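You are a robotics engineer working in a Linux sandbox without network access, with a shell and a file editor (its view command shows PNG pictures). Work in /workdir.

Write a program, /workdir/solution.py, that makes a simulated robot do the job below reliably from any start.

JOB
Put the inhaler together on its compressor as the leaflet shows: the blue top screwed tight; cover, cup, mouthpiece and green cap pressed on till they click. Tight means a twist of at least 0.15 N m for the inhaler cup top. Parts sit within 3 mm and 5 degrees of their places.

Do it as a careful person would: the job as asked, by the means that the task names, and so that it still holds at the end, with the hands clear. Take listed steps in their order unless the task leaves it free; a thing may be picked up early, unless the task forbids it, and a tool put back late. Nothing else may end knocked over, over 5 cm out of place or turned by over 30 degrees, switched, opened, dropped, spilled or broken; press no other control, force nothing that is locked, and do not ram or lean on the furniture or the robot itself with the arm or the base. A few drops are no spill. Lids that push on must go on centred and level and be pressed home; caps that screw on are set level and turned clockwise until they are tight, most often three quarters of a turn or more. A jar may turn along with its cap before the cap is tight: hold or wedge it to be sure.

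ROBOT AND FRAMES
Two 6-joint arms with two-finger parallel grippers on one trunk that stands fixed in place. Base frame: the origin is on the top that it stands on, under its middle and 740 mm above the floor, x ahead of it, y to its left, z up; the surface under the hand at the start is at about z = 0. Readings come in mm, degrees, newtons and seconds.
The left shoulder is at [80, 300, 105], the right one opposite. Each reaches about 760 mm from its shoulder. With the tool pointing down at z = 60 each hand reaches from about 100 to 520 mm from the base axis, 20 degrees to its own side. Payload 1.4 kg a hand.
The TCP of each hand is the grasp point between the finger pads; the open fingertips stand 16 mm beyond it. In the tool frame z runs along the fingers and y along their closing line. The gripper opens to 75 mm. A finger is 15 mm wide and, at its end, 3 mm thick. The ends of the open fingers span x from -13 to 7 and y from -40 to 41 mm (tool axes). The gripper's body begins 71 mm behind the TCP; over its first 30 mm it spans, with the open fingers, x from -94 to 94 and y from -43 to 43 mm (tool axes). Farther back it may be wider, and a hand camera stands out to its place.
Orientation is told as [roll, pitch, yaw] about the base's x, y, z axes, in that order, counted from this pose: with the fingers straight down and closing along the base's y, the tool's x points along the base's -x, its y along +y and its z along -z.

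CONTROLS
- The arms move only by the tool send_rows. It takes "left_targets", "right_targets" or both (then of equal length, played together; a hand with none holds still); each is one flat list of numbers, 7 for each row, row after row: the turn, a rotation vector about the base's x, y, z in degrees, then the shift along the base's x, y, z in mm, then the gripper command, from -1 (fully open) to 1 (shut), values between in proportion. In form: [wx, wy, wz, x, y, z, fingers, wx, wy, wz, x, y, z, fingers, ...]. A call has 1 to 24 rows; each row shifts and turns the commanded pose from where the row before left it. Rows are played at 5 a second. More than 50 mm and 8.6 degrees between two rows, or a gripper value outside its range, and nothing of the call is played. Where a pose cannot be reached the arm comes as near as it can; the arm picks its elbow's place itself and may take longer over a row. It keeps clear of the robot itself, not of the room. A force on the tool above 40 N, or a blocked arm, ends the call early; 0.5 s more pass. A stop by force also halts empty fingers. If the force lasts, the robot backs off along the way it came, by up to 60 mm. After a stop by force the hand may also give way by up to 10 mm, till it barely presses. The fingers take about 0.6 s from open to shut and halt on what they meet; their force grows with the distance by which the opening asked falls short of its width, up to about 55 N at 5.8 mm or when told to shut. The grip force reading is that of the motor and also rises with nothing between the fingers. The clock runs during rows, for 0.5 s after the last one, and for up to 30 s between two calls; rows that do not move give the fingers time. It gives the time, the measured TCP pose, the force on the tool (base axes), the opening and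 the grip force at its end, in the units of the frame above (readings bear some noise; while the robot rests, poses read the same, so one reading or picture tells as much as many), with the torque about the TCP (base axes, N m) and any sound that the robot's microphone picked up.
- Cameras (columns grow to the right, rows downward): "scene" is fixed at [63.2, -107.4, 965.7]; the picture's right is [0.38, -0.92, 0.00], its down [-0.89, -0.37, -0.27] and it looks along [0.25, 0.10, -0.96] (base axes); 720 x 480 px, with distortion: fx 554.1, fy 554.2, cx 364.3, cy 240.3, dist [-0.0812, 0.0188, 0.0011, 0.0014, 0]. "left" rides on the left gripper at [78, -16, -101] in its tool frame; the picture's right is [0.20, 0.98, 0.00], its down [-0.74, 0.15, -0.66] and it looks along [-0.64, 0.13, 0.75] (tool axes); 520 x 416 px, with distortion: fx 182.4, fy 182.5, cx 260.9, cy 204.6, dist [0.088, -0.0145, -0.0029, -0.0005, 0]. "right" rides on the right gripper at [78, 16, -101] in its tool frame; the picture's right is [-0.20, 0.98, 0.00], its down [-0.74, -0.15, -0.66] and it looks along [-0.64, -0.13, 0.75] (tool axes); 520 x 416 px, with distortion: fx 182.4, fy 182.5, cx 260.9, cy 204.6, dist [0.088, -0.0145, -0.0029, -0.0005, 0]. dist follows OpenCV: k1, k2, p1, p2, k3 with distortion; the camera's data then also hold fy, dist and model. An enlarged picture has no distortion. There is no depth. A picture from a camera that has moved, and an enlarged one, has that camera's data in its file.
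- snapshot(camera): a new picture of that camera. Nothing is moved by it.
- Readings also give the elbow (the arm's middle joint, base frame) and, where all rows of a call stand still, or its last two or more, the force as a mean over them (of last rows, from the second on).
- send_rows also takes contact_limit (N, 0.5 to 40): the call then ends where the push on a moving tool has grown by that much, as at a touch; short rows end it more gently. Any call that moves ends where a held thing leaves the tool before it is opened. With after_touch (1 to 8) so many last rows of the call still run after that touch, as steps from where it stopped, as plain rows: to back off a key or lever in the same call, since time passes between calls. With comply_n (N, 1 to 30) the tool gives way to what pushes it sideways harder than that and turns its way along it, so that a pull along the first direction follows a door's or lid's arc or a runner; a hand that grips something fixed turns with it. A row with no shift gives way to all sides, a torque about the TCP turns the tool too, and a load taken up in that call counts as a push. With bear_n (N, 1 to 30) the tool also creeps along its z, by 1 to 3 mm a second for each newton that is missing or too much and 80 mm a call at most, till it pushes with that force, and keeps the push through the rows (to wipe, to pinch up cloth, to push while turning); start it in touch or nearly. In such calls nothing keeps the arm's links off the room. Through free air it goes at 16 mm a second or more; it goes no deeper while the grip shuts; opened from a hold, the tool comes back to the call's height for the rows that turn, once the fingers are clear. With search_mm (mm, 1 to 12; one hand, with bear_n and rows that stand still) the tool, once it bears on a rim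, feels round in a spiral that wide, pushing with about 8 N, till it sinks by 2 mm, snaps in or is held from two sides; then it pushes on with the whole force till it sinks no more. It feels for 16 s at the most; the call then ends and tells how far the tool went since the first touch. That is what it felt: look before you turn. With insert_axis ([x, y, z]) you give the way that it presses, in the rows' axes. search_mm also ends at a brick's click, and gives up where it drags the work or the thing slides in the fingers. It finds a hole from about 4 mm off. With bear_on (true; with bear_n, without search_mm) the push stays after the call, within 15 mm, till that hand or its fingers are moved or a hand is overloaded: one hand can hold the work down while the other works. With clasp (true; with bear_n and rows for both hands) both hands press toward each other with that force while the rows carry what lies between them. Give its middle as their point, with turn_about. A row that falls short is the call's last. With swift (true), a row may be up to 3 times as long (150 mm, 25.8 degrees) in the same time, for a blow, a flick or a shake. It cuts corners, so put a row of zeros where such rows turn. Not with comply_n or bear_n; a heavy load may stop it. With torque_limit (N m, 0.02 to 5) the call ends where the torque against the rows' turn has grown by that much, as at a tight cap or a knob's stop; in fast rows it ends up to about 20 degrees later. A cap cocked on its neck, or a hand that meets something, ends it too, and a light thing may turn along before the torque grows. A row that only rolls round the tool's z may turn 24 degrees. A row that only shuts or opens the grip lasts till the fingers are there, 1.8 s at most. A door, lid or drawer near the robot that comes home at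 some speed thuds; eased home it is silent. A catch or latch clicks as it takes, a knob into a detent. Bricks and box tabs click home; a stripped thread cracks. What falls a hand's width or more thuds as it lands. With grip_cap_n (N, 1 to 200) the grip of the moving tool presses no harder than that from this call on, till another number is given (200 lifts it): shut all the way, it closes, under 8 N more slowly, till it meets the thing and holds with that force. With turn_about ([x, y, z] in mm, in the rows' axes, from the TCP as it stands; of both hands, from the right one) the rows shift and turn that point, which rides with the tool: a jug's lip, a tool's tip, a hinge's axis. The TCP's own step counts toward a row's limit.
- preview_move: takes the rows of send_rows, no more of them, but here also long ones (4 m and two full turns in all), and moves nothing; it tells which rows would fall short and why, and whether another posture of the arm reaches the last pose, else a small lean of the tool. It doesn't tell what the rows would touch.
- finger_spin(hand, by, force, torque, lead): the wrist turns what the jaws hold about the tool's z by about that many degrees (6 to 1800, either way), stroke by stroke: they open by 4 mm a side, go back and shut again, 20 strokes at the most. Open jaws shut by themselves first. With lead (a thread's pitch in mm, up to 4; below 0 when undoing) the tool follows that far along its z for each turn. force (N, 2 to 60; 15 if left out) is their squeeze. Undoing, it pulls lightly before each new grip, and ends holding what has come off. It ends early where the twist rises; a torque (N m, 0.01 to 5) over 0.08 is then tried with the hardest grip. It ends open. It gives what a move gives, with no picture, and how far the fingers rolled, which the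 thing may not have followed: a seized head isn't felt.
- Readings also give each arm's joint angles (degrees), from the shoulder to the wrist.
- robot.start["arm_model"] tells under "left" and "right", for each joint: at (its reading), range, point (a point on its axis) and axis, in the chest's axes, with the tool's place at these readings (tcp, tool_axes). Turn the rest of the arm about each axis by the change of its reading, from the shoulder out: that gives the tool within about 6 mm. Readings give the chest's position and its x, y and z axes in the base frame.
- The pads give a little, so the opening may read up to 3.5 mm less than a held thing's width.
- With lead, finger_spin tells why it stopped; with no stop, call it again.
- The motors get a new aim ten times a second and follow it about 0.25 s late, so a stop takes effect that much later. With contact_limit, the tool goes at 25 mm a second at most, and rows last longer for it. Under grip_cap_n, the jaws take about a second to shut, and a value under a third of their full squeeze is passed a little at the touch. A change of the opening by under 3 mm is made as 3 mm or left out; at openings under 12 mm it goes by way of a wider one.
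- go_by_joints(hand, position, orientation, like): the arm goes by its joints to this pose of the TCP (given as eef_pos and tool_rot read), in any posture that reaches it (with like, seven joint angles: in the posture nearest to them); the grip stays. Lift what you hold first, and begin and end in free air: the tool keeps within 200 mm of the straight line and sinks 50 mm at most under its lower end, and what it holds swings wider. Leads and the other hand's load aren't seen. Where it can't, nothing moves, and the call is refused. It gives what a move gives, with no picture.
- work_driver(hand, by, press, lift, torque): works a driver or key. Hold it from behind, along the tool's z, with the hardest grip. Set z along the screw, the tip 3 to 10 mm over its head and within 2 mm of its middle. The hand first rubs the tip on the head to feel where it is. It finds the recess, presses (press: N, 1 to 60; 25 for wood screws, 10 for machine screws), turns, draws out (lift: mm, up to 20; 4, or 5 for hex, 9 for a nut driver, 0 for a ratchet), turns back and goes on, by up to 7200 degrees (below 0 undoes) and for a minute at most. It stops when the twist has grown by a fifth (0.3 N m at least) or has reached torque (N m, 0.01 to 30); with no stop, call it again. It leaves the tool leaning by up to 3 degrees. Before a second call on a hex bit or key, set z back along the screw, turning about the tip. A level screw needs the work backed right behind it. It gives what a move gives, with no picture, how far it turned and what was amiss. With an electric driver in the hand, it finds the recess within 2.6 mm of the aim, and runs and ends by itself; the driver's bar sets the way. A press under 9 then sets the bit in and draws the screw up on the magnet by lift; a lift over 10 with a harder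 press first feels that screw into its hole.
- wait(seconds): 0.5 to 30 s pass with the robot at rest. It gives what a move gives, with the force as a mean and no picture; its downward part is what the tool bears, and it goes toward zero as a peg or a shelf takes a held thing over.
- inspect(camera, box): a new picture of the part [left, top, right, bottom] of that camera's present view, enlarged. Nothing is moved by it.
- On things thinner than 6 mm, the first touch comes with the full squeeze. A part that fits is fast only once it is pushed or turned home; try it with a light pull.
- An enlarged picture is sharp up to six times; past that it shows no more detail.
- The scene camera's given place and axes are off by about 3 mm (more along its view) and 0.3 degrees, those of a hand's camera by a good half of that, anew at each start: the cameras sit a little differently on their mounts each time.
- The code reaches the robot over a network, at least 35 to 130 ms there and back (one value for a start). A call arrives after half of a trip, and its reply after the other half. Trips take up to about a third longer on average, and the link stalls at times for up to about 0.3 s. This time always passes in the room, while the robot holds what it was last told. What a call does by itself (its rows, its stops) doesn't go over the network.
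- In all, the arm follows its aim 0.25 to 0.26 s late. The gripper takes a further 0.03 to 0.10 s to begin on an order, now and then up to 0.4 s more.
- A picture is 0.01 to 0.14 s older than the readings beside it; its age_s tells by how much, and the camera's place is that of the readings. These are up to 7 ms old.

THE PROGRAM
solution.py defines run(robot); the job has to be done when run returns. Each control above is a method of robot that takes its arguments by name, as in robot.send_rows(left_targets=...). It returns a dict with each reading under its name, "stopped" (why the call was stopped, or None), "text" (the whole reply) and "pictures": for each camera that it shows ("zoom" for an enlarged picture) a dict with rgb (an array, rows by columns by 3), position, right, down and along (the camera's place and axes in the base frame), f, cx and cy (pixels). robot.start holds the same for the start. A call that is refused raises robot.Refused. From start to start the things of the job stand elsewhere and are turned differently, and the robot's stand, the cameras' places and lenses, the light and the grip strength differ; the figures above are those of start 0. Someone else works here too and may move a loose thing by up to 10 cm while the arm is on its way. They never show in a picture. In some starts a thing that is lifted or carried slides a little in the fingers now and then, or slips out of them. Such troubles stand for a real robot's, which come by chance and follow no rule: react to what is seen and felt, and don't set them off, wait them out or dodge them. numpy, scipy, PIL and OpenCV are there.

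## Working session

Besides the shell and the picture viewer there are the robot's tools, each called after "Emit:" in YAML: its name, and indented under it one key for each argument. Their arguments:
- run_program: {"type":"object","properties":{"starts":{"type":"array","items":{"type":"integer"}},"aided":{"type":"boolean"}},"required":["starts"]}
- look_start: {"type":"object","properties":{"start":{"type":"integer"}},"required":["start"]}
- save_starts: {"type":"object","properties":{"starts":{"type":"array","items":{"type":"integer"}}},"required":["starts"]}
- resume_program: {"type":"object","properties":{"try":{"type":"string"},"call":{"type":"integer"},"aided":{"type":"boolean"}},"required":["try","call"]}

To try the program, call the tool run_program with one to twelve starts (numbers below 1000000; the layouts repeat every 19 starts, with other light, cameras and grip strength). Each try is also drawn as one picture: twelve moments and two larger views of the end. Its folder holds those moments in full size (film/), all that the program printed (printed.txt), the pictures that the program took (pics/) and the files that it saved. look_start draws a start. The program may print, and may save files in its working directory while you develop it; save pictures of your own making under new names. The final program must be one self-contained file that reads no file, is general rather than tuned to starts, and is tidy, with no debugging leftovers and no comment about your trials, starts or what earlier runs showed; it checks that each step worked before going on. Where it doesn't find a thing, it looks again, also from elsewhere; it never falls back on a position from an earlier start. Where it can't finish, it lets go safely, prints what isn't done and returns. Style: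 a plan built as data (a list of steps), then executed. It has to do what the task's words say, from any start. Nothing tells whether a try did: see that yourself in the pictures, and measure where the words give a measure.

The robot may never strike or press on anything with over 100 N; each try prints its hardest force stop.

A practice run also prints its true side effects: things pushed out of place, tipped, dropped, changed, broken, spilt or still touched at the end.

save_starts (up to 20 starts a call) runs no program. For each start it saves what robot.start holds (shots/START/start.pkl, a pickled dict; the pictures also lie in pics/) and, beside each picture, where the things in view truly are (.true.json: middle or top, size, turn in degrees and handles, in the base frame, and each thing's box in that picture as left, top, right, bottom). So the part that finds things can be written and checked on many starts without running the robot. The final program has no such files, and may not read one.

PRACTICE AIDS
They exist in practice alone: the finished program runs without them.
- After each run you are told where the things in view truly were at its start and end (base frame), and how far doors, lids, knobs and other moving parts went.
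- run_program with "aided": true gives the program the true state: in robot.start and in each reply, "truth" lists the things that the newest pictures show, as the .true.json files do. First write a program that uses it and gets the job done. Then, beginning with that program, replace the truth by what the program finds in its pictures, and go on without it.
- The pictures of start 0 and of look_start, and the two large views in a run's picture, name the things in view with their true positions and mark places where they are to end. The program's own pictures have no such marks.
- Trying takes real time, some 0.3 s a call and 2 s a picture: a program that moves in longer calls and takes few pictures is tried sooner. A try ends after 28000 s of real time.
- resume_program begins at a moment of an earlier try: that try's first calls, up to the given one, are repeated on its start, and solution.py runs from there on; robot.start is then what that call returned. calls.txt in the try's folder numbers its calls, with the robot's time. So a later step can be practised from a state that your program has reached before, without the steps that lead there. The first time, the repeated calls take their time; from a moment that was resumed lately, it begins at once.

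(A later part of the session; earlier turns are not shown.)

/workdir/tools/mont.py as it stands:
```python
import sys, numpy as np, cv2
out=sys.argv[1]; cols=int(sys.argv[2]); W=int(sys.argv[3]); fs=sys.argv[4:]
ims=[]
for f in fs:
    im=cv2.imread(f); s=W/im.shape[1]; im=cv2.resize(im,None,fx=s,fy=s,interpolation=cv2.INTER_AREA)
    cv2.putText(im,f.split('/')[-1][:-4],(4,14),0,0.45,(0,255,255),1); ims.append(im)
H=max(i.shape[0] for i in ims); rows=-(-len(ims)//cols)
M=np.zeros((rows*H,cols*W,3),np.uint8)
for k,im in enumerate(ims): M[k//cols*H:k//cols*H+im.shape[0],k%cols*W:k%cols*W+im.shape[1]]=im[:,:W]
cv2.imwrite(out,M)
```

Emit:
run_program:
  starts: [32,36,57,59,53,25,41,49,50,52]
  aided: true

```text
start 32: the program ran to its end; ended at 1116 s after 605 calls; force stops 0; side effects: none; picture: runs/026_start32/film.png
truly, at the start (base frame, mm): inhaler compressor middle [342.0, -39.0, 49.0], turned 165.0 degrees; felt air filter middle [249.0, 111.0, 19.0], turned 105.0 degrees; mist jet cone middle [414.0, 177.0, 31.0], turned 75.0 degrees; air filter cover middle [422.0, 251.0, 21.0], turned 93.0 degrees; inhaler medicine cup middle [207.0, 36.0, 27.0], turned 169.0 degrees; inhaler cup top middle [444.0, -220.0, 29.0], turned 136.0 degrees; inhaler mouthpiece middle [353.0, -188.0, 20.0], turned -137.0 degrees; air valve cap middle [283.0, 332.0, 7.0], turned -147.0 degrees; blue work board middle [339.0, 13.0, 11.0], turned -90.0 degrees; inhaler leaflet middle [621.0, 44.0, 133.0], turned -90.0 degrees
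truly, at the end (base frame, mm): inhaler compressor middle [341.0, -40.0, 49.0], turned 163.0 degrees; mist jet cone middle [303.0, -28.0, 115.0], turned 73.0 degrees; air filter cover middle [385.0, -54.0, 89.0], turned 178.0 degrees; inhaler medicine cup middle [303.0, -28.0, 100.0], turned 43.0 degrees; inhaler cup top middle [303.0, -28.0, 136.0], turned -152.0 degrees; inhaler mouthpiece middle [308.0, -10.0, 164.0], turned 166.0 degrees; air valve cap middle [303.0, -28.0, 185.0], turned -88.0 degrees
truly, parts that move: left sliding door slides from 0 (shut) to 519 (open) mm: 519 at the start, 519 to 519 on the way, 519 at the end
The inhaler is put together.

start 36: the program ran to its end; ended at 976 s after 560 calls; force stops 0; side effects: none; picture: runs/026_start36/film.png
truly, at the start (base frame, mm): inhaler compressor middle [337.0, 4.0, 49.0], turned -92.0 degrees; felt air filter middle [250.0, 157.0, 19.0], turned -76.0 degrees; mist jet cone middle [465.0, -86.0, 31.0], turned 66.0 degrees; air filter cover middle [317.0, 132.0, 21.0], turned 61.0 degrees; inhaler medicine cup middle [249.0, -127.0, 27.0], turned 72.0 degrees; inhaler cup top middle [366.0, -256.0, 29.0], turned 167.0 degrees; inhaler mouthpiece middle [319.0, -164.0, 20.0], turned -153.0 degrees; air valve cap middle [229.0, 347.0, 7.0], turned -10.0 degrees; blue work board middle [337.0, 4.0, 11.0], turned -92.0 degrees; inhaler leaflet middle [612.0, -39.0, 133.0], turned -92.0 degrees
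truly, at the end (base frame, mm): inhaler compressor middle [336.0, 4.0, 49.0], turned -93.0 degrees; mist jet cone middle [334.0, -35.0, 115.0], turned 63.0 degrees; air filter cover middle [338.0, 50.0, 89.0], turned -61.0 degrees; inhaler medicine cup middle [334.0, -36.0, 100.0], turned -171.0 degrees; inhaler cup top middle [334.0, -36.0, 136.0], turned 173.0 degrees; inhaler mouthpiece middle [316.0, -34.0, 164.0], turned -94.0 degrees; air valve cap middle [334.0, -36.0, 185.0], turned 106.0 degrees
truly, parts that move: left sliding door slides from 0 (shut) to 519 (open) mm: 519 at the start, 519 to 519 on the way, 519 at the end
The inhaler is put together.

start 57: the program ran to its end; ended at 1081 s after 628 calls; force stops 0; side effects: none; picture: runs/026_start57/film.png
truly, at the start (base frame, mm): inhaler compressor middle [418.0, -25.0, 49.0], turned 89.0 degrees; felt air filter middle [185.0, 12.0, 9.0], turned -91.0 degrees; mist jet cone middle [352.0, 183.0, 31.0], turned -60.0 degrees; air filter cover middle [290.0, 127.0, 21.0], turned 45.0 degrees; inhaler medicine cup middle [286.0, -98.0, 27.0], turned -12.0 degrees; inhaler cup top middle [369.0, -220.0, 29.0], turned -138.0 degrees; inhaler mouthpiece middle [371.0, -152.0, 31.0], turned -94.0 degrees; air valve cap middle [265.0, 263.0, 15.0], turned 148.0 degrees; blue work board middle [335.0, 11.0, 11.0], turned -94.0 degrees; inhaler leaflet middle [614.0, -44.0, 133.0], turned -88.0 degrees
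truly, at the end (base frame, mm): inhaler compressor middle [419.0, -25.0, 49.0], turned 89.0 degrees; mist jet cone middle [419.0, 16.0, 115.0], turned -149.0 degrees; air filter cover middle [418.0, -71.0, 89.0], turned 14.0 degrees; inhaler medicine cup middle [419.0, 15.0, 100.0], turned -178.0 degrees; inhaler cup top middle [419.0, 15.0, 136.0], turned -113.0 degrees; inhaler mouthpiece middle [438.0, 15.0, 164.0], turned 89.0 degrees; air valve cap middle [419.0, 15.0, 185.0], turned -168.0 degrees
truly, parts that move: left sliding door slides from 0 (shut) to 519 (open) mm: 519 at the start, 519 to 519 on the way, 519 at the end
The inhaler is put together.

start 59: the program ran to its end; ended at 1191 s after 796 calls; force stops 0; side effects: none; picture: runs/026_start59/film.png
truly, at the start (base frame, mm): inhaler compressor middle [408.0, 136.0, 49.0], turned 92.0 degrees; felt air filter middle [265.0, 87.0, 19.0], turned 27.0 degrees; mist jet cone middle [429.0, 14.0, 31.0], turned 126.0 degrees; air filter cover middle [447.0, 333.0, 21.0], turned -165.0 degrees; inhaler medicine cup middle [228.0, -117.0, 27.0], turned -14.0 degrees; inhaler cup top middle [429.0, -139.0, 29.0], turned 35.0 degrees; inhaler mouthpiece middle [324.0, 42.0, 20.0], turned -75.0 degrees; air valve cap middle [205.0, 408.0, 7.0], turned -35.0 degrees; blue work board middle [335.0, 93.0, 11.0], turned -88.0 degrees; inhaler leaflet middle [595.0, 97.0, 133.0], turned -90.0 degrees
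truly, at the end (base frame, mm): inhaler compressor middle [408.0, 136.0, 49.0], turned 92.0 degrees; mist jet cone middle [406.0, 176.0, 115.0], turned 66.0 degrees; air filter cover middle [410.0, 90.0, 89.0], turned 108.0 degrees; inhaler medicine cup middle [407.0, 176.0, 100.0], turned -157.0 degrees; inhaler cup top middle [488.0, -70.0, 20.0], turned -66.0 degrees; inhaler mouthpiece middle [324.0, 42.0, 21.0], turned -78.0 degrees; air valve cap middle [205.0, 408.0, 7.0], turned -35.0 degrees; blue work board middle [336.0, 93.0, 11.0], turned -88.0 degrees
truly, parts that move: left sliding door slides from 0 (shut) to 519 (open) mm: 519 at the start, 519 to 519 on the way, 519 at the end
Stopped: the top could not be fitted.
Not fitted: top, mouthpiece, cap

start 53: the program ran to its end; ended at 1217 s after 728 calls; force stops 0; side effects: none; picture: runs/026_start53/film.png
truly, at the start (base frame, mm): inhaler compressor middle [339.0, 60.0, 49.0], turned -90.0 degrees; felt air filter middle [183.0, 216.0, 9.0], turned -84.0 degrees; mist jet cone middle [428.0, 108.0, 31.0], turned -74.0 degrees; air filter cover middle [404.0, 318.0, 21.0], turned -65.0 degrees; inhaler medicine cup middle [265.0, -142.0, 27.0], turned -9.0 degrees; inhaler cup top middle [477.0, -253.0, 21.0], turned -64.0 degrees; inhaler mouthpiece middle [366.0, -129.0, 20.0], turned 23.0 degrees; air valve cap middle [233.0, 316.0, 15.0], turned -73.0 degrees; blue work board middle [339.0, 60.0, 11.0], turned -90.0 degrees; inhaler leaflet middle [588.0, 40.0, 133.0], turned -90.0 degrees
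truly, at the end (base frame, mm): inhaler compressor middle [339.0, 60.0, 49.0], turned -90.0 degrees; mist jet cone middle [338.0, 21.0, 115.0], turned 45.0 degrees; air filter cover middle [339.0, 106.0, 89.0], turned -173.0 degrees; inhaler medicine cup middle [339.0, 20.0, 100.0], turned -143.0 degrees; inhaler cup top middle [339.0, 20.0, 136.0], turned 9.0 degrees; inhaler mouthpiece middle [320.0, 21.0, 164.0], turned -91.0 degrees; air valve cap middle [339.0, 20.0, 185.0], turned -59.0 degrees
truly, parts that move: left sliding door slides from 0 (shut) to 519 (open) mm: 519 at the start, 519 to 519 on the way, 519 at the end
The inhaler is put together.

start 25: the program ran to its end; ended at 1386 s after 750 calls; force stops 0; side effects: none; picture: runs/026_start25/film.png
truly, at the start (base frame, mm): inhaler compressor middle [339.0, 10.0, 49.0], turned -90.0 degrees; felt air filter middle [251.0, -25.0, 19.0], turned -106.0 degrees; mist jet cone middle [424.0, 168.0, 31.0], turned 46.0 degrees; air filter cover middle [290.0, 198.0, 21.0], turned 164.0 degrees; inhaler medicine cup middle [282.0, -222.0, 27.0], turned -120.0 degrees; inhaler cup top middle [454.0, -295.0, 21.0], turned 2.0 degrees; inhaler mouthpiece middle [445.0, 51.0, 20.0], turned -148.0 degrees; air valve cap middle [178.0, 313.0, 7.0], turned -108.0 degrees; blue work board middle [339.0, 10.0, 11.0], turned -90.0 degrees; inhaler leaflet middle [611.0, 37.0, 133.0], turned -89.0 degrees
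truly, at the end (base frame, mm): inhaler compressor middle [339.0, 11.0, 49.0], turned -90.0 degrees; air filter cover middle [339.0, 57.0, 89.0], turned 104.0 degrees; inhaler medicine cup middle [339.0, -29.0, 100.0], turned -64.0 degrees; inhaler cup top middle [339.0, -29.0, 136.0], turned 113.0 degrees; inhaler mouthpiece middle [320.0, -29.0, 164.0], turned -91.0 degrees; air valve cap middle [338.0, -29.0, 185.0], turned 13.0 degrees
truly, parts that move: left sliding door slides from 0 (shut) to 519 (open) mm: 519 at the start, 519 to 519 on the way, 519 at the end
The inhaler is put together.

start 41: the program ran to its end; ended at 1110 s after 614 calls; force stops 0; side effects: none; picture: runs/026_start41/film.png
truly, at the start (base frame, mm): inhaler compressor middle [339.0, -90.0, 49.0], turned -90.0 degrees; felt air filter middle [226.0, 105.0, 19.0], turned -16.0 degrees; mist jet cone middle [437.0, -48.0, 31.0], turned 152.0 degrees; air filter cover middle [225.0, -162.0, 21.0], turned -70.0 degrees; inhaler medicine cup middle [216.0, -48.0, 27.0], turned -64.0 degrees; inhaler cup top middle [437.0, -353.0, 29.0], turned 173.0 degrees; inhaler mouthpiece middle [442.0, -280.0, 20.0], turned 113.0 degrees; air valve cap middle [116.0, 164.0, 7.0], turned 158.0 degrees; blue work board middle [339.0, -90.0, 11.0], turned -90.0 degrees; inhaler leaflet middle [602.0, -31.0, 133.0], turned -88.0 degrees
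truly, at the end (base frame, mm): inhaler compressor middle [339.0, -90.0, 49.0], turned -90.0 degrees; mist jet cone middle [339.0, -130.0, 115.0], turned 180.0 degrees; air filter cover middle [339.0, -44.0, 89.0], turned -55.0 degrees; inhaler medicine cup middle [339.0, -130.0, 100.0], turned -165.0 degrees; inhaler cup top middle [339.0, -130.0, 136.0], turned -130.0 degrees; inhaler mouthpiece middle [321.0, -129.0, 164.0], turned -92.0 degrees; air valve cap middle [339.0, -130.0, 185.0], turned 8.0 degrees
truly, parts that move: left sliding door slides from 0 (shut) to 519 (open) mm: 519 at the start, 519 to 519 on the way, 519 at the end
The inhaler is put together.

start 49: the program ran to its end; ended at 834 s after 472 calls; force stops 0; side effects: none; picture: runs/026_start49/film.png
truly, at the start (base frame, mm): inhaler compressor middle [348.0, 175.0, 49.0], turned 83.0 degrees; felt air filter middle [208.0, 11.0, 19.0], turned -2.0 degrees; mist jet cone middle [406.0, 307.0, 31.0], turned 106.0 degrees; air filter cover middle [459.0, 340.0, 21.0], turned -66.0 degrees; inhaler medicine cup middle [262.0, -15.0, 27.0], turned 14.0 degrees; inhaler cup top middle [424.0, -209.0, 21.0], turned -44.0 degrees; inhaler mouthpiece middle [364.0, -89.0, 20.0], turned -22.0 degrees; air valve cap middle [251.0, 373.0, 15.0], turned 35.0 degrees; blue work board middle [339.0, 110.0, 11.0], turned -90.0 degrees; inhaler leaflet middle [616.0, -21.0, 133.0], turned -90.0 degrees
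truly, at the end (base frame, mm): inhaler compressor middle [348.0, 174.0, 49.0], turned 83.0 degrees; mist jet cone middle [354.0, 214.0, 115.0], turned 114.0 degrees; air filter cover middle [343.0, 129.0, 89.0], turned -57.0 degrees; inhaler medicine cup middle [353.0, 214.0, 100.0], turned 39.0 degrees; inhaler cup top middle [353.0, 214.0, 136.0], turned -5.0 degrees; inhaler mouthpiece middle [372.0, 212.0, 164.0], turned 83.0 degrees; air valve cap middle [354.0, 214.0, 185.0], turned -76.0 degrees
truly, parts that move: left sliding door slides from 0 (shut) to 519 (open) mm: 519 at the start, 519 to 519 on the way, 519 at the end
The inhaler is put together.

start 50: the program ran to its end; ended at 1060 s after 587 calls; force stops 0; side effects: none; picture: runs/026_start50/film.png
truly, at the start (base frame, mm): inhaler compressor middle [397.0, -21.0, 49.0], turned 84.0 degrees; felt air filter middle [174.0, 116.0, 9.0], turned 92.0 degrees; mist jet cone middle [362.0, 125.0, 31.0], turned 47.0 degrees; air filter cover middle [263.0, 172.0, 21.0], turned 176.0 degrees; inhaler medicine cup middle [244.0, 95.0, 27.0], turned -170.0 degrees; inhaler cup top middle [335.0, -232.0, 29.0], turned -36.0 degrees; inhaler mouthpiece middle [427.0, -171.0, 20.0], turned -130.0 degrees; air valve cap middle [216.0, 283.0, 12.0], turned 136.0 degrees; blue work board middle [339.0, 10.0, 11.0], turned -90.0 degrees; inhaler leaflet middle [612.0, -60.0, 133.0], turned -89.0 degrees
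truly, at the end (base frame, mm): inhaler compressor middle [397.0, -21.0, 49.0], turned 84.0 degrees; mist jet cone middle [401.0, 19.0, 115.0], turned 118.0 degrees; air filter cover middle [392.0, -66.0, 89.0], turned -84.0 degrees; inhaler medicine cup middle [401.0, 19.0, 100.0], turned 72.0 degrees; inhaler cup top middle [401.0, 19.0, 136.0], turned 4.0 degrees; inhaler mouthpiece middle [420.0, 17.0, 163.0], turned 84.0 degrees; air valve cap middle [402.0, 19.0, 185.0], turned 55.0 degrees
truly, parts that move: left sliding door slides from 0 (shut) to 519 (open) mm: 519 at the start, 519 to 519 on the way, 519 at the end
The inhaler is put together.

start 52: the program ran to its end; ended at 1058 s after 634 calls; force stops 0; side effects: none; picture: runs/026_start52/film.png
truly, at the start (base frame, mm): inhaler compressor middle [368.0, 50.0, 49.0], turned -97.0 degrees; felt air filter middle [176.0, -127.0, 9.0], turned 91.0 degrees; mist jet cone middle [436.0, -68.0, 31.0], turned -176.0 degrees; air filter cover middle [223.0, 113.0, 21.0], turned 154.0 degrees; inhaler medicine cup middle [288.0, -231.0, 27.0], turned 64.0 degrees; inhaler cup top middle [453.0, -264.0, 29.0], turned 7.0 degrees; inhaler mouthpiece middle [354.0, -147.0, 20.0], turned -66.0 degrees; air valve cap middle [244.0, 215.0, 15.0], turned 124.0 degrees; blue work board middle [339.0, -28.0, 11.0], turned -91.0 degrees; inhaler leaflet middle [619.0, -37.0, 133.0], turned -91.0 degrees
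truly, at the end (base frame, mm): inhaler compressor middle [368.0, 50.0, 49.0], turned -97.0 degrees; air filter cover middle [373.0, 96.0, 89.0], turned -140.0 degrees; inhaler medicine cup middle [363.0, 10.0, 100.0], turned 160.0 degrees; inhaler cup top middle [363.0, 10.0, 136.0], turned 137.0 degrees; inhaler mouthpiece middle [345.0, 13.0, 164.0], turned -97.0 degrees; air valve cap middle [363.0, 10.0, 185.0], turned 87.0 degrees
truly, parts that move: left sliding door slides from 0 (shut) to 519 (open) mm: 519 at the start, 519 to 519 on the way, 519 at the end
The inhaler is put together.
```

```bash
cd /workdir && for s in 32 36 57 53 25 41 49 50 52; do echo "== $s"; grep -E "SETBACK|DROP|CRASH|lost| >> " runs/026_start$s/log.txt | grep -v -E "torque|snap|click" | cut -c1-200; done; echo; grep -n -A200 "DONE cone" runs/026_start59/log.txt | grep -v -E " wide | close |push" | cut -c1-230 | head -90
```

```text
== 32
[ 789.9]    >> send_rows stopped in row 7 (right hand): the held thing left the tool; the commanded pose is now the measured one None
[ 790.7] SETBACK the right arm stopped: stopped in row 7 (right hand): the held thing left the tool
[ 794.2] SETBACK the mouthpiece isn't in the hand
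[ 794.2]   lost mouthpiece op 0.0 want 22.0 ov132 mouthpiece true [255.0, -178.0, 20.0] yaw -138.0 tilt 90 z [2.0, 38.0]
[ 890.2] SETBACK the mouthpiece has slid in the fingers
== 36
== 57
== 53
[ 195.4] SETBACK the filter doesn't go onto its seat
[1123.8] SETBACK the cap has slid in the fingers
== 25
[ 101.2] SETBACK the filter has slid in the fingers
== 41
== 49
== 50
== 52
[ 862.1] SETBACK the mouthpiece can't be lined up

210:[ 445.3] DONE cone real 541
211-[ 445.3] plan top left final w 22.7 alpha 40 h 44 q [50 43 68 30 94  6] [ 25  -3 106  42 107  23] 2.6s
213-[ 453.9]  recognise top 0.62 [ 423.  -140.3   29.6] tilt 0 dir 22 0.5s ov148 top true [429.0, -139.0, 29.0] yaw 35.0 tilt 0 z [8.0, 50.0]
214-[ 469.8]   atpick [-0.4  0.3 -2.3] F [ 3.3 -3.3 -0.2]
215-[ 472.3] SETBACK the top isn't in the hand
216-[ 472.3]   lost top op 25.9 want 22.7 ov149 top true [430.0, -142.0, 29.0] yaw 23.0 tilt 0 z [8.0, 50.0]
217-[ 472.3] top: the top isn't in the hand; trying again
218-[ 485.0] onseat top none ov150 top true [488.0, -70.0, 20.0] yaw -66.0 tilt 123 z [-15.0, 55.0]
219-[ 497.8] onseat top none ov151 top true [488.0, -70.0, 20.0] yaw -66.0 tilt 123 z [-15.0, 55.0]
220-[ 497.8]  recognise top 0.61 [484.5 -70.4  18.2] tilt 123 dir 83 0.9s ov152 top true [488.0, -70.0, 20.0] yaw -66.0 tilt 123 z [-15.0, 55.0]
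221-[ 497.8] SETBACK no way to take the top to its place
222-[ 497.8] top: no way to take the top to its place; trying again
223-[ 521.0] onseat top none ov153 top true [488.0, -70.0, 20.0] yaw -66.0 tilt 123 z [-15.0, 55.0]
224-[ 533.9] onseat top none ov154 top true [488.0, -70.0, 20.0] yaw -66.0 tilt 123 z [-15.0, 55.0]
225-[ 533.9]  recognise top 0.62 [484.5 -70.4  18.2] tilt 123 dir 83 0.8s ov155 top true [488.0, -70.0, 20.0] yaw -66.0 tilt 123 z [-15.0, 55.0]
226-[ 533.9] SETBACK no way to take the top to its place
227-[ 533.9] top: no way to take the top to its place; trying again
228-[ 557.2] onseat top none ov156 top true [488.0, -70.0, 20.0] yaw -66.0 tilt 123 z [-15.0, 55.0]
229-[ 570.2] onseat top none ov157 top true [488.0, -70.0, 20.0] yaw -66.0 tilt 123 z [-15.0, 55.0]
230-[ 570.2]  recognise top 0.62 [484.5 -70.3  18.1] tilt 123 dir 83 0.8s ov158 top true [488.0, -70.0, 20.0] yaw -66.0 tilt 123 z [-15.0, 55.0]
232-[ 577.2] onseat top none ov160 top true [488.0, -70.0, 20.0] yaw -66.0 tilt 123 z [-15.0, 55.0]
234-[ 583.7] onseat top none ov162 top true [488.0, -70.0, 20.0] yaw -66.0 tilt 123 z [-15.0, 55.0]
235-[ 583.7]  recognise top 0.40 [483.8 -75.9  18.9] tilt 120 dir 87 0.6s ov163 top true [488.0, -70.0, 20.0] yaw -66.0 tilt 123 z [-15.0, 55.0]
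236-[ 583.7]  recognise top 0.27 [382.3  37.7  93.7] tilt 111 dir 73 0.9s ov164 top true [488.0, -70.0, 20.0] yaw -66.0 tilt 123 z [-15.0, 55.0]
238-[ 590.1] onseat top none ov166 top true [488.0, -70.0, 20.0] yaw -66.0 tilt 123 z [-15.0, 55.0]
240-[ 595.2] onseat top none ov168 top true [488.0, -70.0, 20.0] yaw -66.0 tilt 123 z [-15.0, 55.0]
241-[ 595.2]  recognise top 0.24 [ 490.2 -107.8   19.3] tilt 9 dir 98 0.5s ov169 top true [488.0, -70.0, 20.0] yaw -66.0 tilt 123 z [-15.0, 55.0]
243-[ 601.1] onseat top none ov171 top true [488.0, -70.0, 20.0] yaw -66.0 tilt 123 z [-15.0, 55.0]
244-[ 601.1]  recognise top 0.48 [480.7 -73.7  19.6] tilt 124 dir 82 0.8s ov172 top true [488.0, -70.0, 20.0] yaw -66.0 tilt 123 z [-15.0, 55.0]
245-[ 601.1]  recognise top 0.27 [413.5  40.5  93.3] tilt 116 dir -167 0.8s ov173 top true [488.0, -70.0, 20.0] yaw -66.0 tilt 123 z [-15.0, 55.0]
248-[ 619.7] onseat top none ov176 top true [488.0, -70.0, 20.0] yaw -66.0 tilt 123 z [-15.0, 55.0]
250-[ 625.9] onseat top none ov178 top true [488.0, -70.0, 20.0] yaw -66.0 tilt 123 z [-15.0, 55.0]
251-[ 625.9]  recognise top 0.56 [481.9 -73.9  19.2] tilt 123 dir 83 0.6s ov179 top true [488.0, -70.0, 20.0] yaw -66.0 tilt 123 z [-15.0, 55.0]
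252-[ 625.9]  recognise top 0.41 [496.6 -75.2  22.1] tilt 91 dir 30 0.5s ov180 top true [488.0, -70.0, 20.0] yaw -66.0 tilt 123 z [-15.0, 55.0]
254-[ 632.2] onseat top none ov182 top true [488.0, -70.0, 20.0] yaw -66.0 tilt 123 z [-15.0, 55.0]
255-[ 632.2]  recognise top 0.48 [488.6 -71.2  15.6] tilt 123 dir 83 0.5s ov183 top true [488.0, -70.0, 20.0] yaw -66.0 tilt 123 z [-15.0, 55.0]
256-[ 632.2]  recognise top 0.35 [485.1 -74.2  18.6] tilt 92 dir 150 0.5s ov184 top true [488.0, -70.0, 20.0] yaw -66.0 tilt 123 z [-15.0, 55.0]
258-[ 638.8] onseat top none ov186 top true [488.0, -70.0, 20.0] yaw -66.0 tilt 123 z [-15.0, 55.0]
259-[ 638.8]  recognise top 0.41 [494.3 -75.6  18.9] tilt 112 dir 28 0.6s ov187 top true [488.0, -70.0, 20.0] yaw -66.0 tilt 123 z [-15.0, 55.0]
260-[ 638.8]  recognise top 0.57 [480.7 -74.3  20.2] tilt 123 dir 82 0.6s ov188 top true [488.0, -70.0, 20.0] yaw -66.0 tilt 123 z [-15.0, 55.0]
262-[ 645.3] onseat top none ov190 top true [488.0, -70.0, 20.0] yaw -66.0 tilt 123 z [-15.0, 55.0]
263-[ 654.3] SETBACK no way to take the top to its place
264-[ 654.3] top: no way to take the top to its place; trying again
265-[ 663.4] onseat top none ov191 top true [488.0, -70.0, 20.0] yaw -66.0 tilt 123 z [-15.0, 55.0]
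266-[ 676.1] onseat top none ov192 top true [488.0, -70.0, 20.0] yaw -66.0 tilt 123 z [-15.0, 55.0]
267-[ 676.1]  recognise top 0.60 [484.5 -70.3  18.1] tilt 123 dir 83 0.9s ov193 top true [488.0, -70.0, 20.0] yaw -66.0 tilt 123 z [-15.0, 55.0]
269-[ 683.0] onseat top none ov195 top true [488.0, -70.0, 20.0] yaw -66.0 tilt 123 z [-15.0, 55.0]
271-[ 689.5] onseat top none ov197 top true [488.0, -70.0, 20.0] yaw -66.0 tilt 123 z [-15.0, 55.0]
272-[ 689.5]  recognise top 0.41 [484.6 -74.4  19. ] tilt 119 dir 87 0.7s ov198 top true [488.0, -70.0, 20.0] yaw -66.0 tilt 123 z [-15.0, 55.0]
273-[ 689.5]  recognise top 0.27 [382.3  37.4  94.3] tilt 112 dir 72 0.8s ov199 top true [488.0, -70.0, 20.0] yaw -66.0 tilt 123 z [-15.0, 55.0]
275-[ 695.8] onseat top none ov201 top true [488.0, -70.0, 20.0] yaw -66.0 tilt 123 z [-15.0, 55.0]
277-[ 701.0] onseat top none ov203 top true [488.0, -70.0, 20.0] yaw -66.0 tilt 123 z [-15.0, 55.0]
278-[ 701.0]  recognise top 0.33 [ 495.7 -109.1   19.1] tilt 16 dir 14 0.6s ov204 top true [488.0, -70.0, 20.0] yaw -66.0 tilt 123 z [-15.0, 55.0]
280-[ 706.9] onseat top none ov206 top true [488.0, -70.0, 20.0] yaw -66.0 tilt 123 z [-15.0, 55.0]
281-[ 706.9]  recognise top 0.47 [481.4 -75.1  18.9] tilt 123 dir 82 0.7s ov207 top true [488.0, -70.0, 20.0] yaw -66.0 tilt 123 z [-15.0, 55.0]
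282-[ 706.9]  recognise top 0.25 [416.4  40.3  93.1] tilt 115 dir -143 0.9s ov208 top true [488.0, -70.0, 20.0] yaw -66.0 tilt 123 z [-15.0, 55.0]
285-[ 725.5] onseat top none ov211 top true [488.0, -70.0, 20.0] yaw -66.0 tilt 123 z [-15.0, 55.0]
287-[ 731.8] onseat top none ov213 top true [488.0, -70.0, 20.0] yaw -66.0 tilt 123 z [-15.0, 55.0]
288-[ 731.8]  recognise top 0.57 [483.7 -74.3  18. ] tilt 123 dir 81 0.6s ov214 top true [488.0, -70.0, 20.0] yaw -66.0 tilt 123 z [-15.0, 55.0]
289-[ 731.8]  recognise top 0.41 [497.4 -75.2  20.8] tilt 92 dir 32 0.6s ov215 top true [488.0, -70.0, 20.0] yaw -66.0 tilt 123 z [-15.0, 55.0]
291-[ 738.2] onseat top none ov217 top true [488.0, -70.0, 20.0] yaw -66.0 tilt 123 z [-15.0, 55.0]
292-[ 738.2]  recognise top 0.50 [488.  -70.7  15.4] tilt 123 dir 83 0.5s ov218 top true [488.0, -70.0, 20.0] yaw -66.0 tilt 123 z [-15.0, 55.0]
294-[ 744.2] onseat top none ov220 top true [488.0, -70.0, 20.0] yaw -66.0 tilt 123 z [-15.0, 55.0]
295-[ 744.2]  recognise top 0.45 [492.2 -75.8  22.8] tilt 100 dir 37 0.6s ov221 top true [488.0, -70.0, 20.0] yaw -66.0 tilt 123 z [-15.0, 55.0]
296-[ 744.2]  recognise top 0.56 [480.8 -74.1  20.1] tilt 123 dir 82 0.6s ov222 top true [488.0, -70.0, 20.0] yaw -66.0 tilt 123 z [-15.0, 55.0]
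298-[ 750.7] onseat top none ov224 top true [488.0, -70.0, 20.0] yaw -66.0 tilt 123 z [-15.0, 55.0]
299-[ 759.8] SETBACK no way to take the top to its place
300-[ 759.8] top: no way to take the top to its place; trying again
301-[ 774.1] onseat top none ov225 top true [488.0, -70.0, 20.0] yaw -66.0 tilt 123 z [-15.0, 55.0]
302-[ 786.8] onseat top none ov226 top true [488.0, -70.0, 20.0] yaw -66.0 tilt 123 z [-15.0, 55.0]
303-[ 786.8]  recognise top 0.61 [484.5 -70.3  18.1] tilt 123 dir 83 0.8s ov227 top true [488.0, -70.0, 20.0] yaw -66.0 tilt 123 z [-15.0, 55.0]
305-[ 793.6] onseat top none ov229 top true [488.0, -70.0, 20.0] yaw -66.0 tilt 123 z [-15.0, 55.0]
307-[ 800.1] onseat top none ov231 top true [488.0, -70.0, 20.0] yaw -66.0 tilt 123 z [-15.0, 55.0]
308-[ 800.1]  recognise top 0.35 [485.3 -76.6  18.1] tilt 111 dir 96 0.7s ov232 top true [488.0, -70.0, 20.0] yaw -66.0 tilt 123 z [-15.0, 55.0]
309-[ 800.1]  recognise top 0.29 [381.8  37.3  93.8] tilt 114 dir 70 0.8s ov233 top true [488.0, -70.0, 20.0] yaw -66.0 tilt 123 z [-15.0, 55.0]
311-[ 806.6] onseat top none ov235 top true [488.0, -70.0, 20.0] yaw -66.0 tilt 123 z [-15.0, 55.0]
312-[ 806.6]  recognise top 0.40 [490.7 -82.7  15. ] tilt 122 dir 87 0.6s ov236 top true [488.0, -70.0, 20.0] yaw -66.0 tilt 123 z [-15.0, 55.0]
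314-[ 812.4] onseat top none ov238 top true [488.0, -70.0, 20.0] yaw -66.0 tilt 123 z [-15.0, 55.0]
315-[ 812.4]  recognise top 0.34 [ 498.5 -112.8   17.7] tilt 18 dir 20 0.6s ov239 top true [488.0, -70.0, 20.0] yaw -66.0 tilt 123 z [-15.0, 55.0]
317-[ 818.3] onseat top none ov241 top true [488.0, -70.0, 20.0] yaw -66.0 tilt 123 z [-15.0, 55.0]
318-[ 818.3]  recognise top 0.47 [480.9 -74.2  19.4] tilt 124 dir 82 0.7s ov242 top true [488.0, -70.0, 20.0] yaw -66.0 tilt 123 z [-15.0, 55.0]
319-[ 818.3]  recognise top 0.27 [413.5  40.4  92.7] tilt 117 dir -167 0.9s ov243 top true [488.0, -70.0, 20.0] yaw -66.0 tilt 123 z [-15.0, 55.0]
322-[ 837.0] onseat top none ov246 top true [488.0, -70.0, 20.0] yaw -66.0 tilt 123 z [-15.0, 55.0]
324-[ 843.2] onseat top none ov248 top true [488.0, -70.0, 20.0] yaw -66.0 tilt 123 z [-15.0, 55.0]
325-[ 843.2]  recognise top 0.55 [480.5 -74.6  20.2] tilt 123 dir 82 1.2s ov249 top true [488.0, -70.0, 20.0] yaw -66.0 tilt 123 z [-15.0, 55.0]
326-[ 843.2]  recognise top 0.40 [496.3 -73.8  21. ] tilt 101 dir 34 1.9s ov250 top true [488.0, -70.0, 20.0] yaw -66.0 tilt 123 z [-15.0, 55.0]
328-[ 849.6] onseat top none ov252 top true [488.0, -70.0, 20.0] yaw -66.0 tilt 123 z [-15.0, 55.0]
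329-[ 849.6]  recognise top 0.48 [488.  -70.7  15.5] tilt 123 dir 83 0.6s ov253 top true [488.0, -70.0, 20.0] yaw -66.0 tilt 123 z [-15.0, 55.0]
331-[ 855.3] onseat top none ov255 top true [488.0, -70.0, 20.0] yaw -66.0 tilt 123 z [-15.0, 55.0]
332-[ 855.3]  recognise top 0.56 [481.  -74.1  20. ] tilt 122 dir 82 0.5s ov256 top true [488.0, -70.0, 20.0] yaw -66.0 tilt 123 z [-15.0, 55.0]
```

View /workdir/runs/026_start59/film.png

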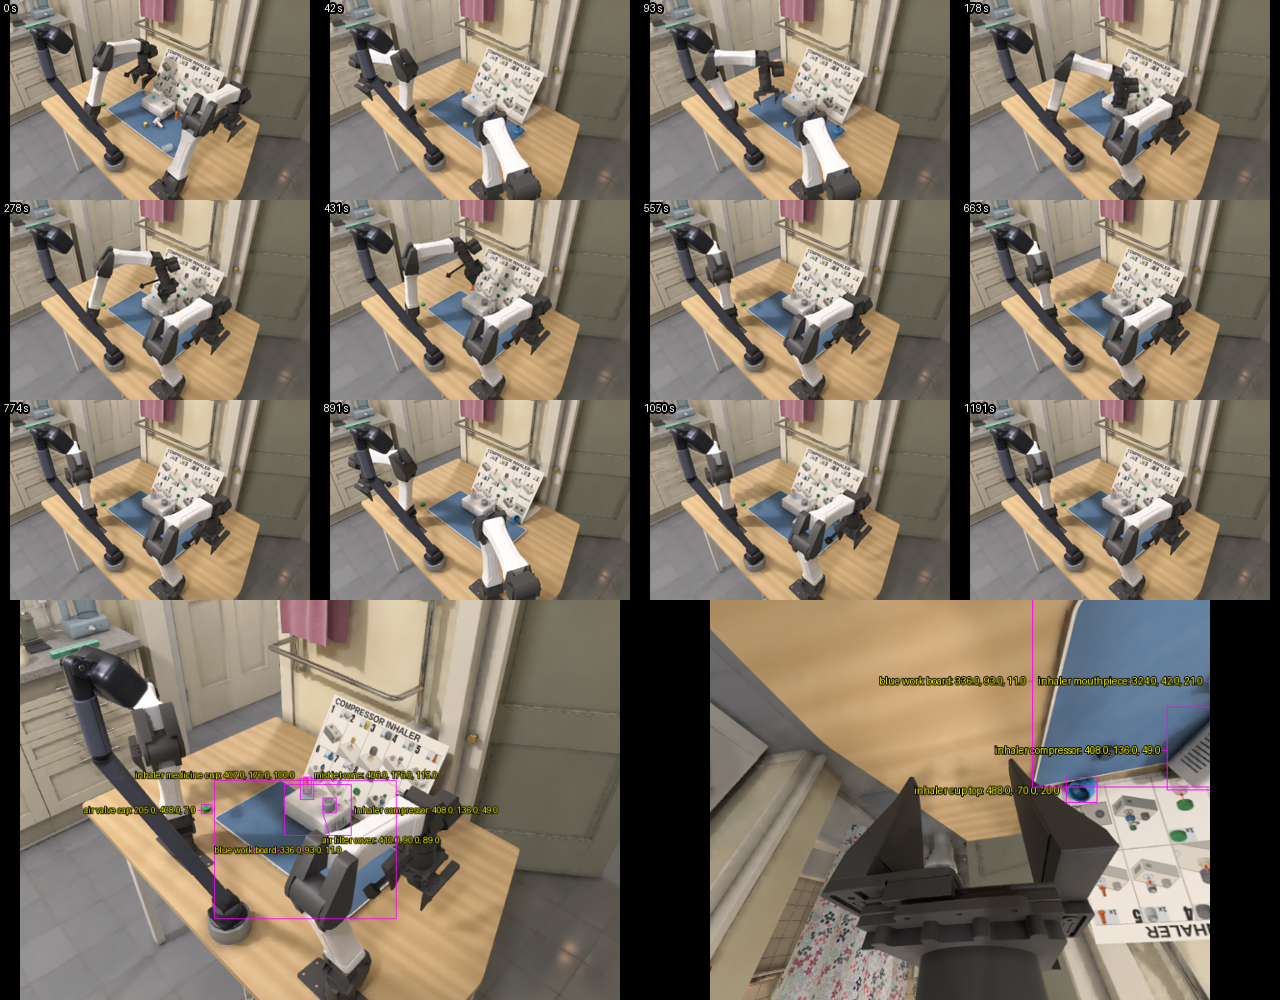

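```bash
cd /workdir && D=runs/026_start59; sed -n 210,220p $D/log.txt | cut -c1-220; awk '$1>445 && $1<486' $D/trace.txt | cut -c1-140; python tools/mont.py /tmp/m.jpg 2 700 $D/ov147.jpg $D/ov148.jpg $D/ov149.jpg $D/ov152.jpg
```

```text
[ 445.3] DONE cone real 541
[ 445.3] plan top left final w 22.7 alpha 40 h 44 q [50 43 68 30 94  6] [ 25  -3 106  42 107  23] 2.6s
[ 453.9]   wide l ok sup 0.61 n 77 [-0.4 -4.5  5.1] [-0.6 -0.6 -0.3] err [-0.  -0.3  0.5 -0.5  0.  -1.9 -7.1 -1.9 -0.1] ov147
[ 453.9]  recognise top 0.62 [ 423.  -140.3   29.6] tilt 0 dir 22 0.5s ov148 top true [429.0, -139.0, 29.0] yaw 35.0 tilt 0 z [8.0, 50.0]
[ 469.8]   atpick [-0.4  0.3 -2.3] F [ 3.3 -3.3 -0.2]
[ 472.3] SETBACK the top isn't in the hand
[ 472.3]   lost top op 25.9 want 22.7 ov149 top true [430.0, -142.0, 29.0] yaw 23.0 tilt 0 z [8.0, 50.0]
[ 472.3] top: the top isn't in the hand; trying again
[ 485.0] onseat top none ov150 top true [488.0, -70.0, 20.0] yaw -66.0 tilt 123 z [-15.0, 55.0]
[ 497.8] onseat top none ov151 top true [488.0, -70.0, 20.0] yaw -66.0 tilt 123 z [-15.0, 55.0]
[ 497.8]  recognise top 0.61 [484.5 -70.4  18.2] tilt 123 dir 83 0.9s ov152 top true [488.0, -70.0, 20.0] yaw -66.0 tilt 123 z [-15.0, 55.0]
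 445.3 l play2/follow/go              lag   0.61   1.27   1.06  -0.88   0.80   0.60 | moved  -1.49  -2.64  -5.57   8.51  -0.59  -1.57 | slac
 453.1 l play2/follow/go              lag  -0.31  -1.54   1.74   0.39  -0.49  -0.72 | moved  35.77  30.12 -13.49 -32.10  17.05  29.22 | slac
 457.1 l play2/follow/go              lag   0.52  -1.39   1.25   0.96   0.80   0.70 | moved  -0.22   7.68  -6.19  -1.89  -1.07   0.20 | slac
 458.6 l play2/trim/g                 lag   0.08  -0.58   0.21  -0.12   0.12   0.07 | moved  -0.00   0.03  -0.00  -0.55  -0.18   0.03 | slac
 460.2 l play2/trim/g                 lag   0.08  -0.61  -0.14  -0.33  -0.23   0.06 | moved  -0.01  -0.01   0.02   0.19   0.07   0.01 | slac
 461.8 l play2/trim/g                 lag   0.11  -0.19  -0.12   0.06  -0.02  -0.01 | moved   0.02   0.46   0.03   0.42  -0.02  -0.06 | slac
 463.4 l play2/trim/g                 lag   0.13   0.68  -0.50   0.61  -0.02   0.08 | moved   0.05   0.07  -1.08   0.20  -0.02   0.04 | slac
 464.9 l play2/trim/g                 lag   0.12  -0.08   0.13   0.16  -0.26   0.07 | moved   0.04   0.49   0.28   0.96   0.21   0.03 | slac
 466.5 l play2/trim/g                 lag   0.10   0.82   0.17   0.58  -0.05   0.01 | moved   0.02   0.04  -0.40  -0.11   0.36  -0.03 | slac
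 468.2 l play2/trim/g                 lag   0.10   0.72   0.17   0.08   0.22   0.05 | moved   0.02  -0.01  -0.05   0.05  -0.09   0.01 | slac
 469.8 l play2/trim/g                 lag   0.08   0.72   0.22   0.05  -0.07  -0.04 | moved  -0.01  -0.03   0.00   0.02  -0.07  -0.08 | slac
 471.5 l play2/fingers/grasp          lag   0.09   0.05   0.20   0.02   0.10   0.05 | moved   0.01   0.03  -0.01  -0.01   0.10   0.01 | slac
 472.3 l play2/fingers/grasp          lag   0.09   0.05   0.20   0.02   0.10   0.05 | moved   0.00   0.00   0.00   0.00   0.00   0.00 | slac
 473.8 l play2/fingers/recover        lag   0.04   0.01   0.43  -0.11  -0.01  -0.05 | moved  -0.05  -0.01   0.21  -0.14  -0.01  -0.09 | slac
 474.9 r play2/fingers/recover        lag  -0.06   0.07   0.06   0.06  -0.03  -0.04 | moved  -0.03  -0.00   0.00  -0.00  -0.00  -0.03 | slac
 484.2 l play2/follow/go              lag   0.42   0.92  -0.67  -0.88   0.42   0.56 | moved -120.68 -58.43  43.66  43.16  -3.83  -6.21 | sla
```

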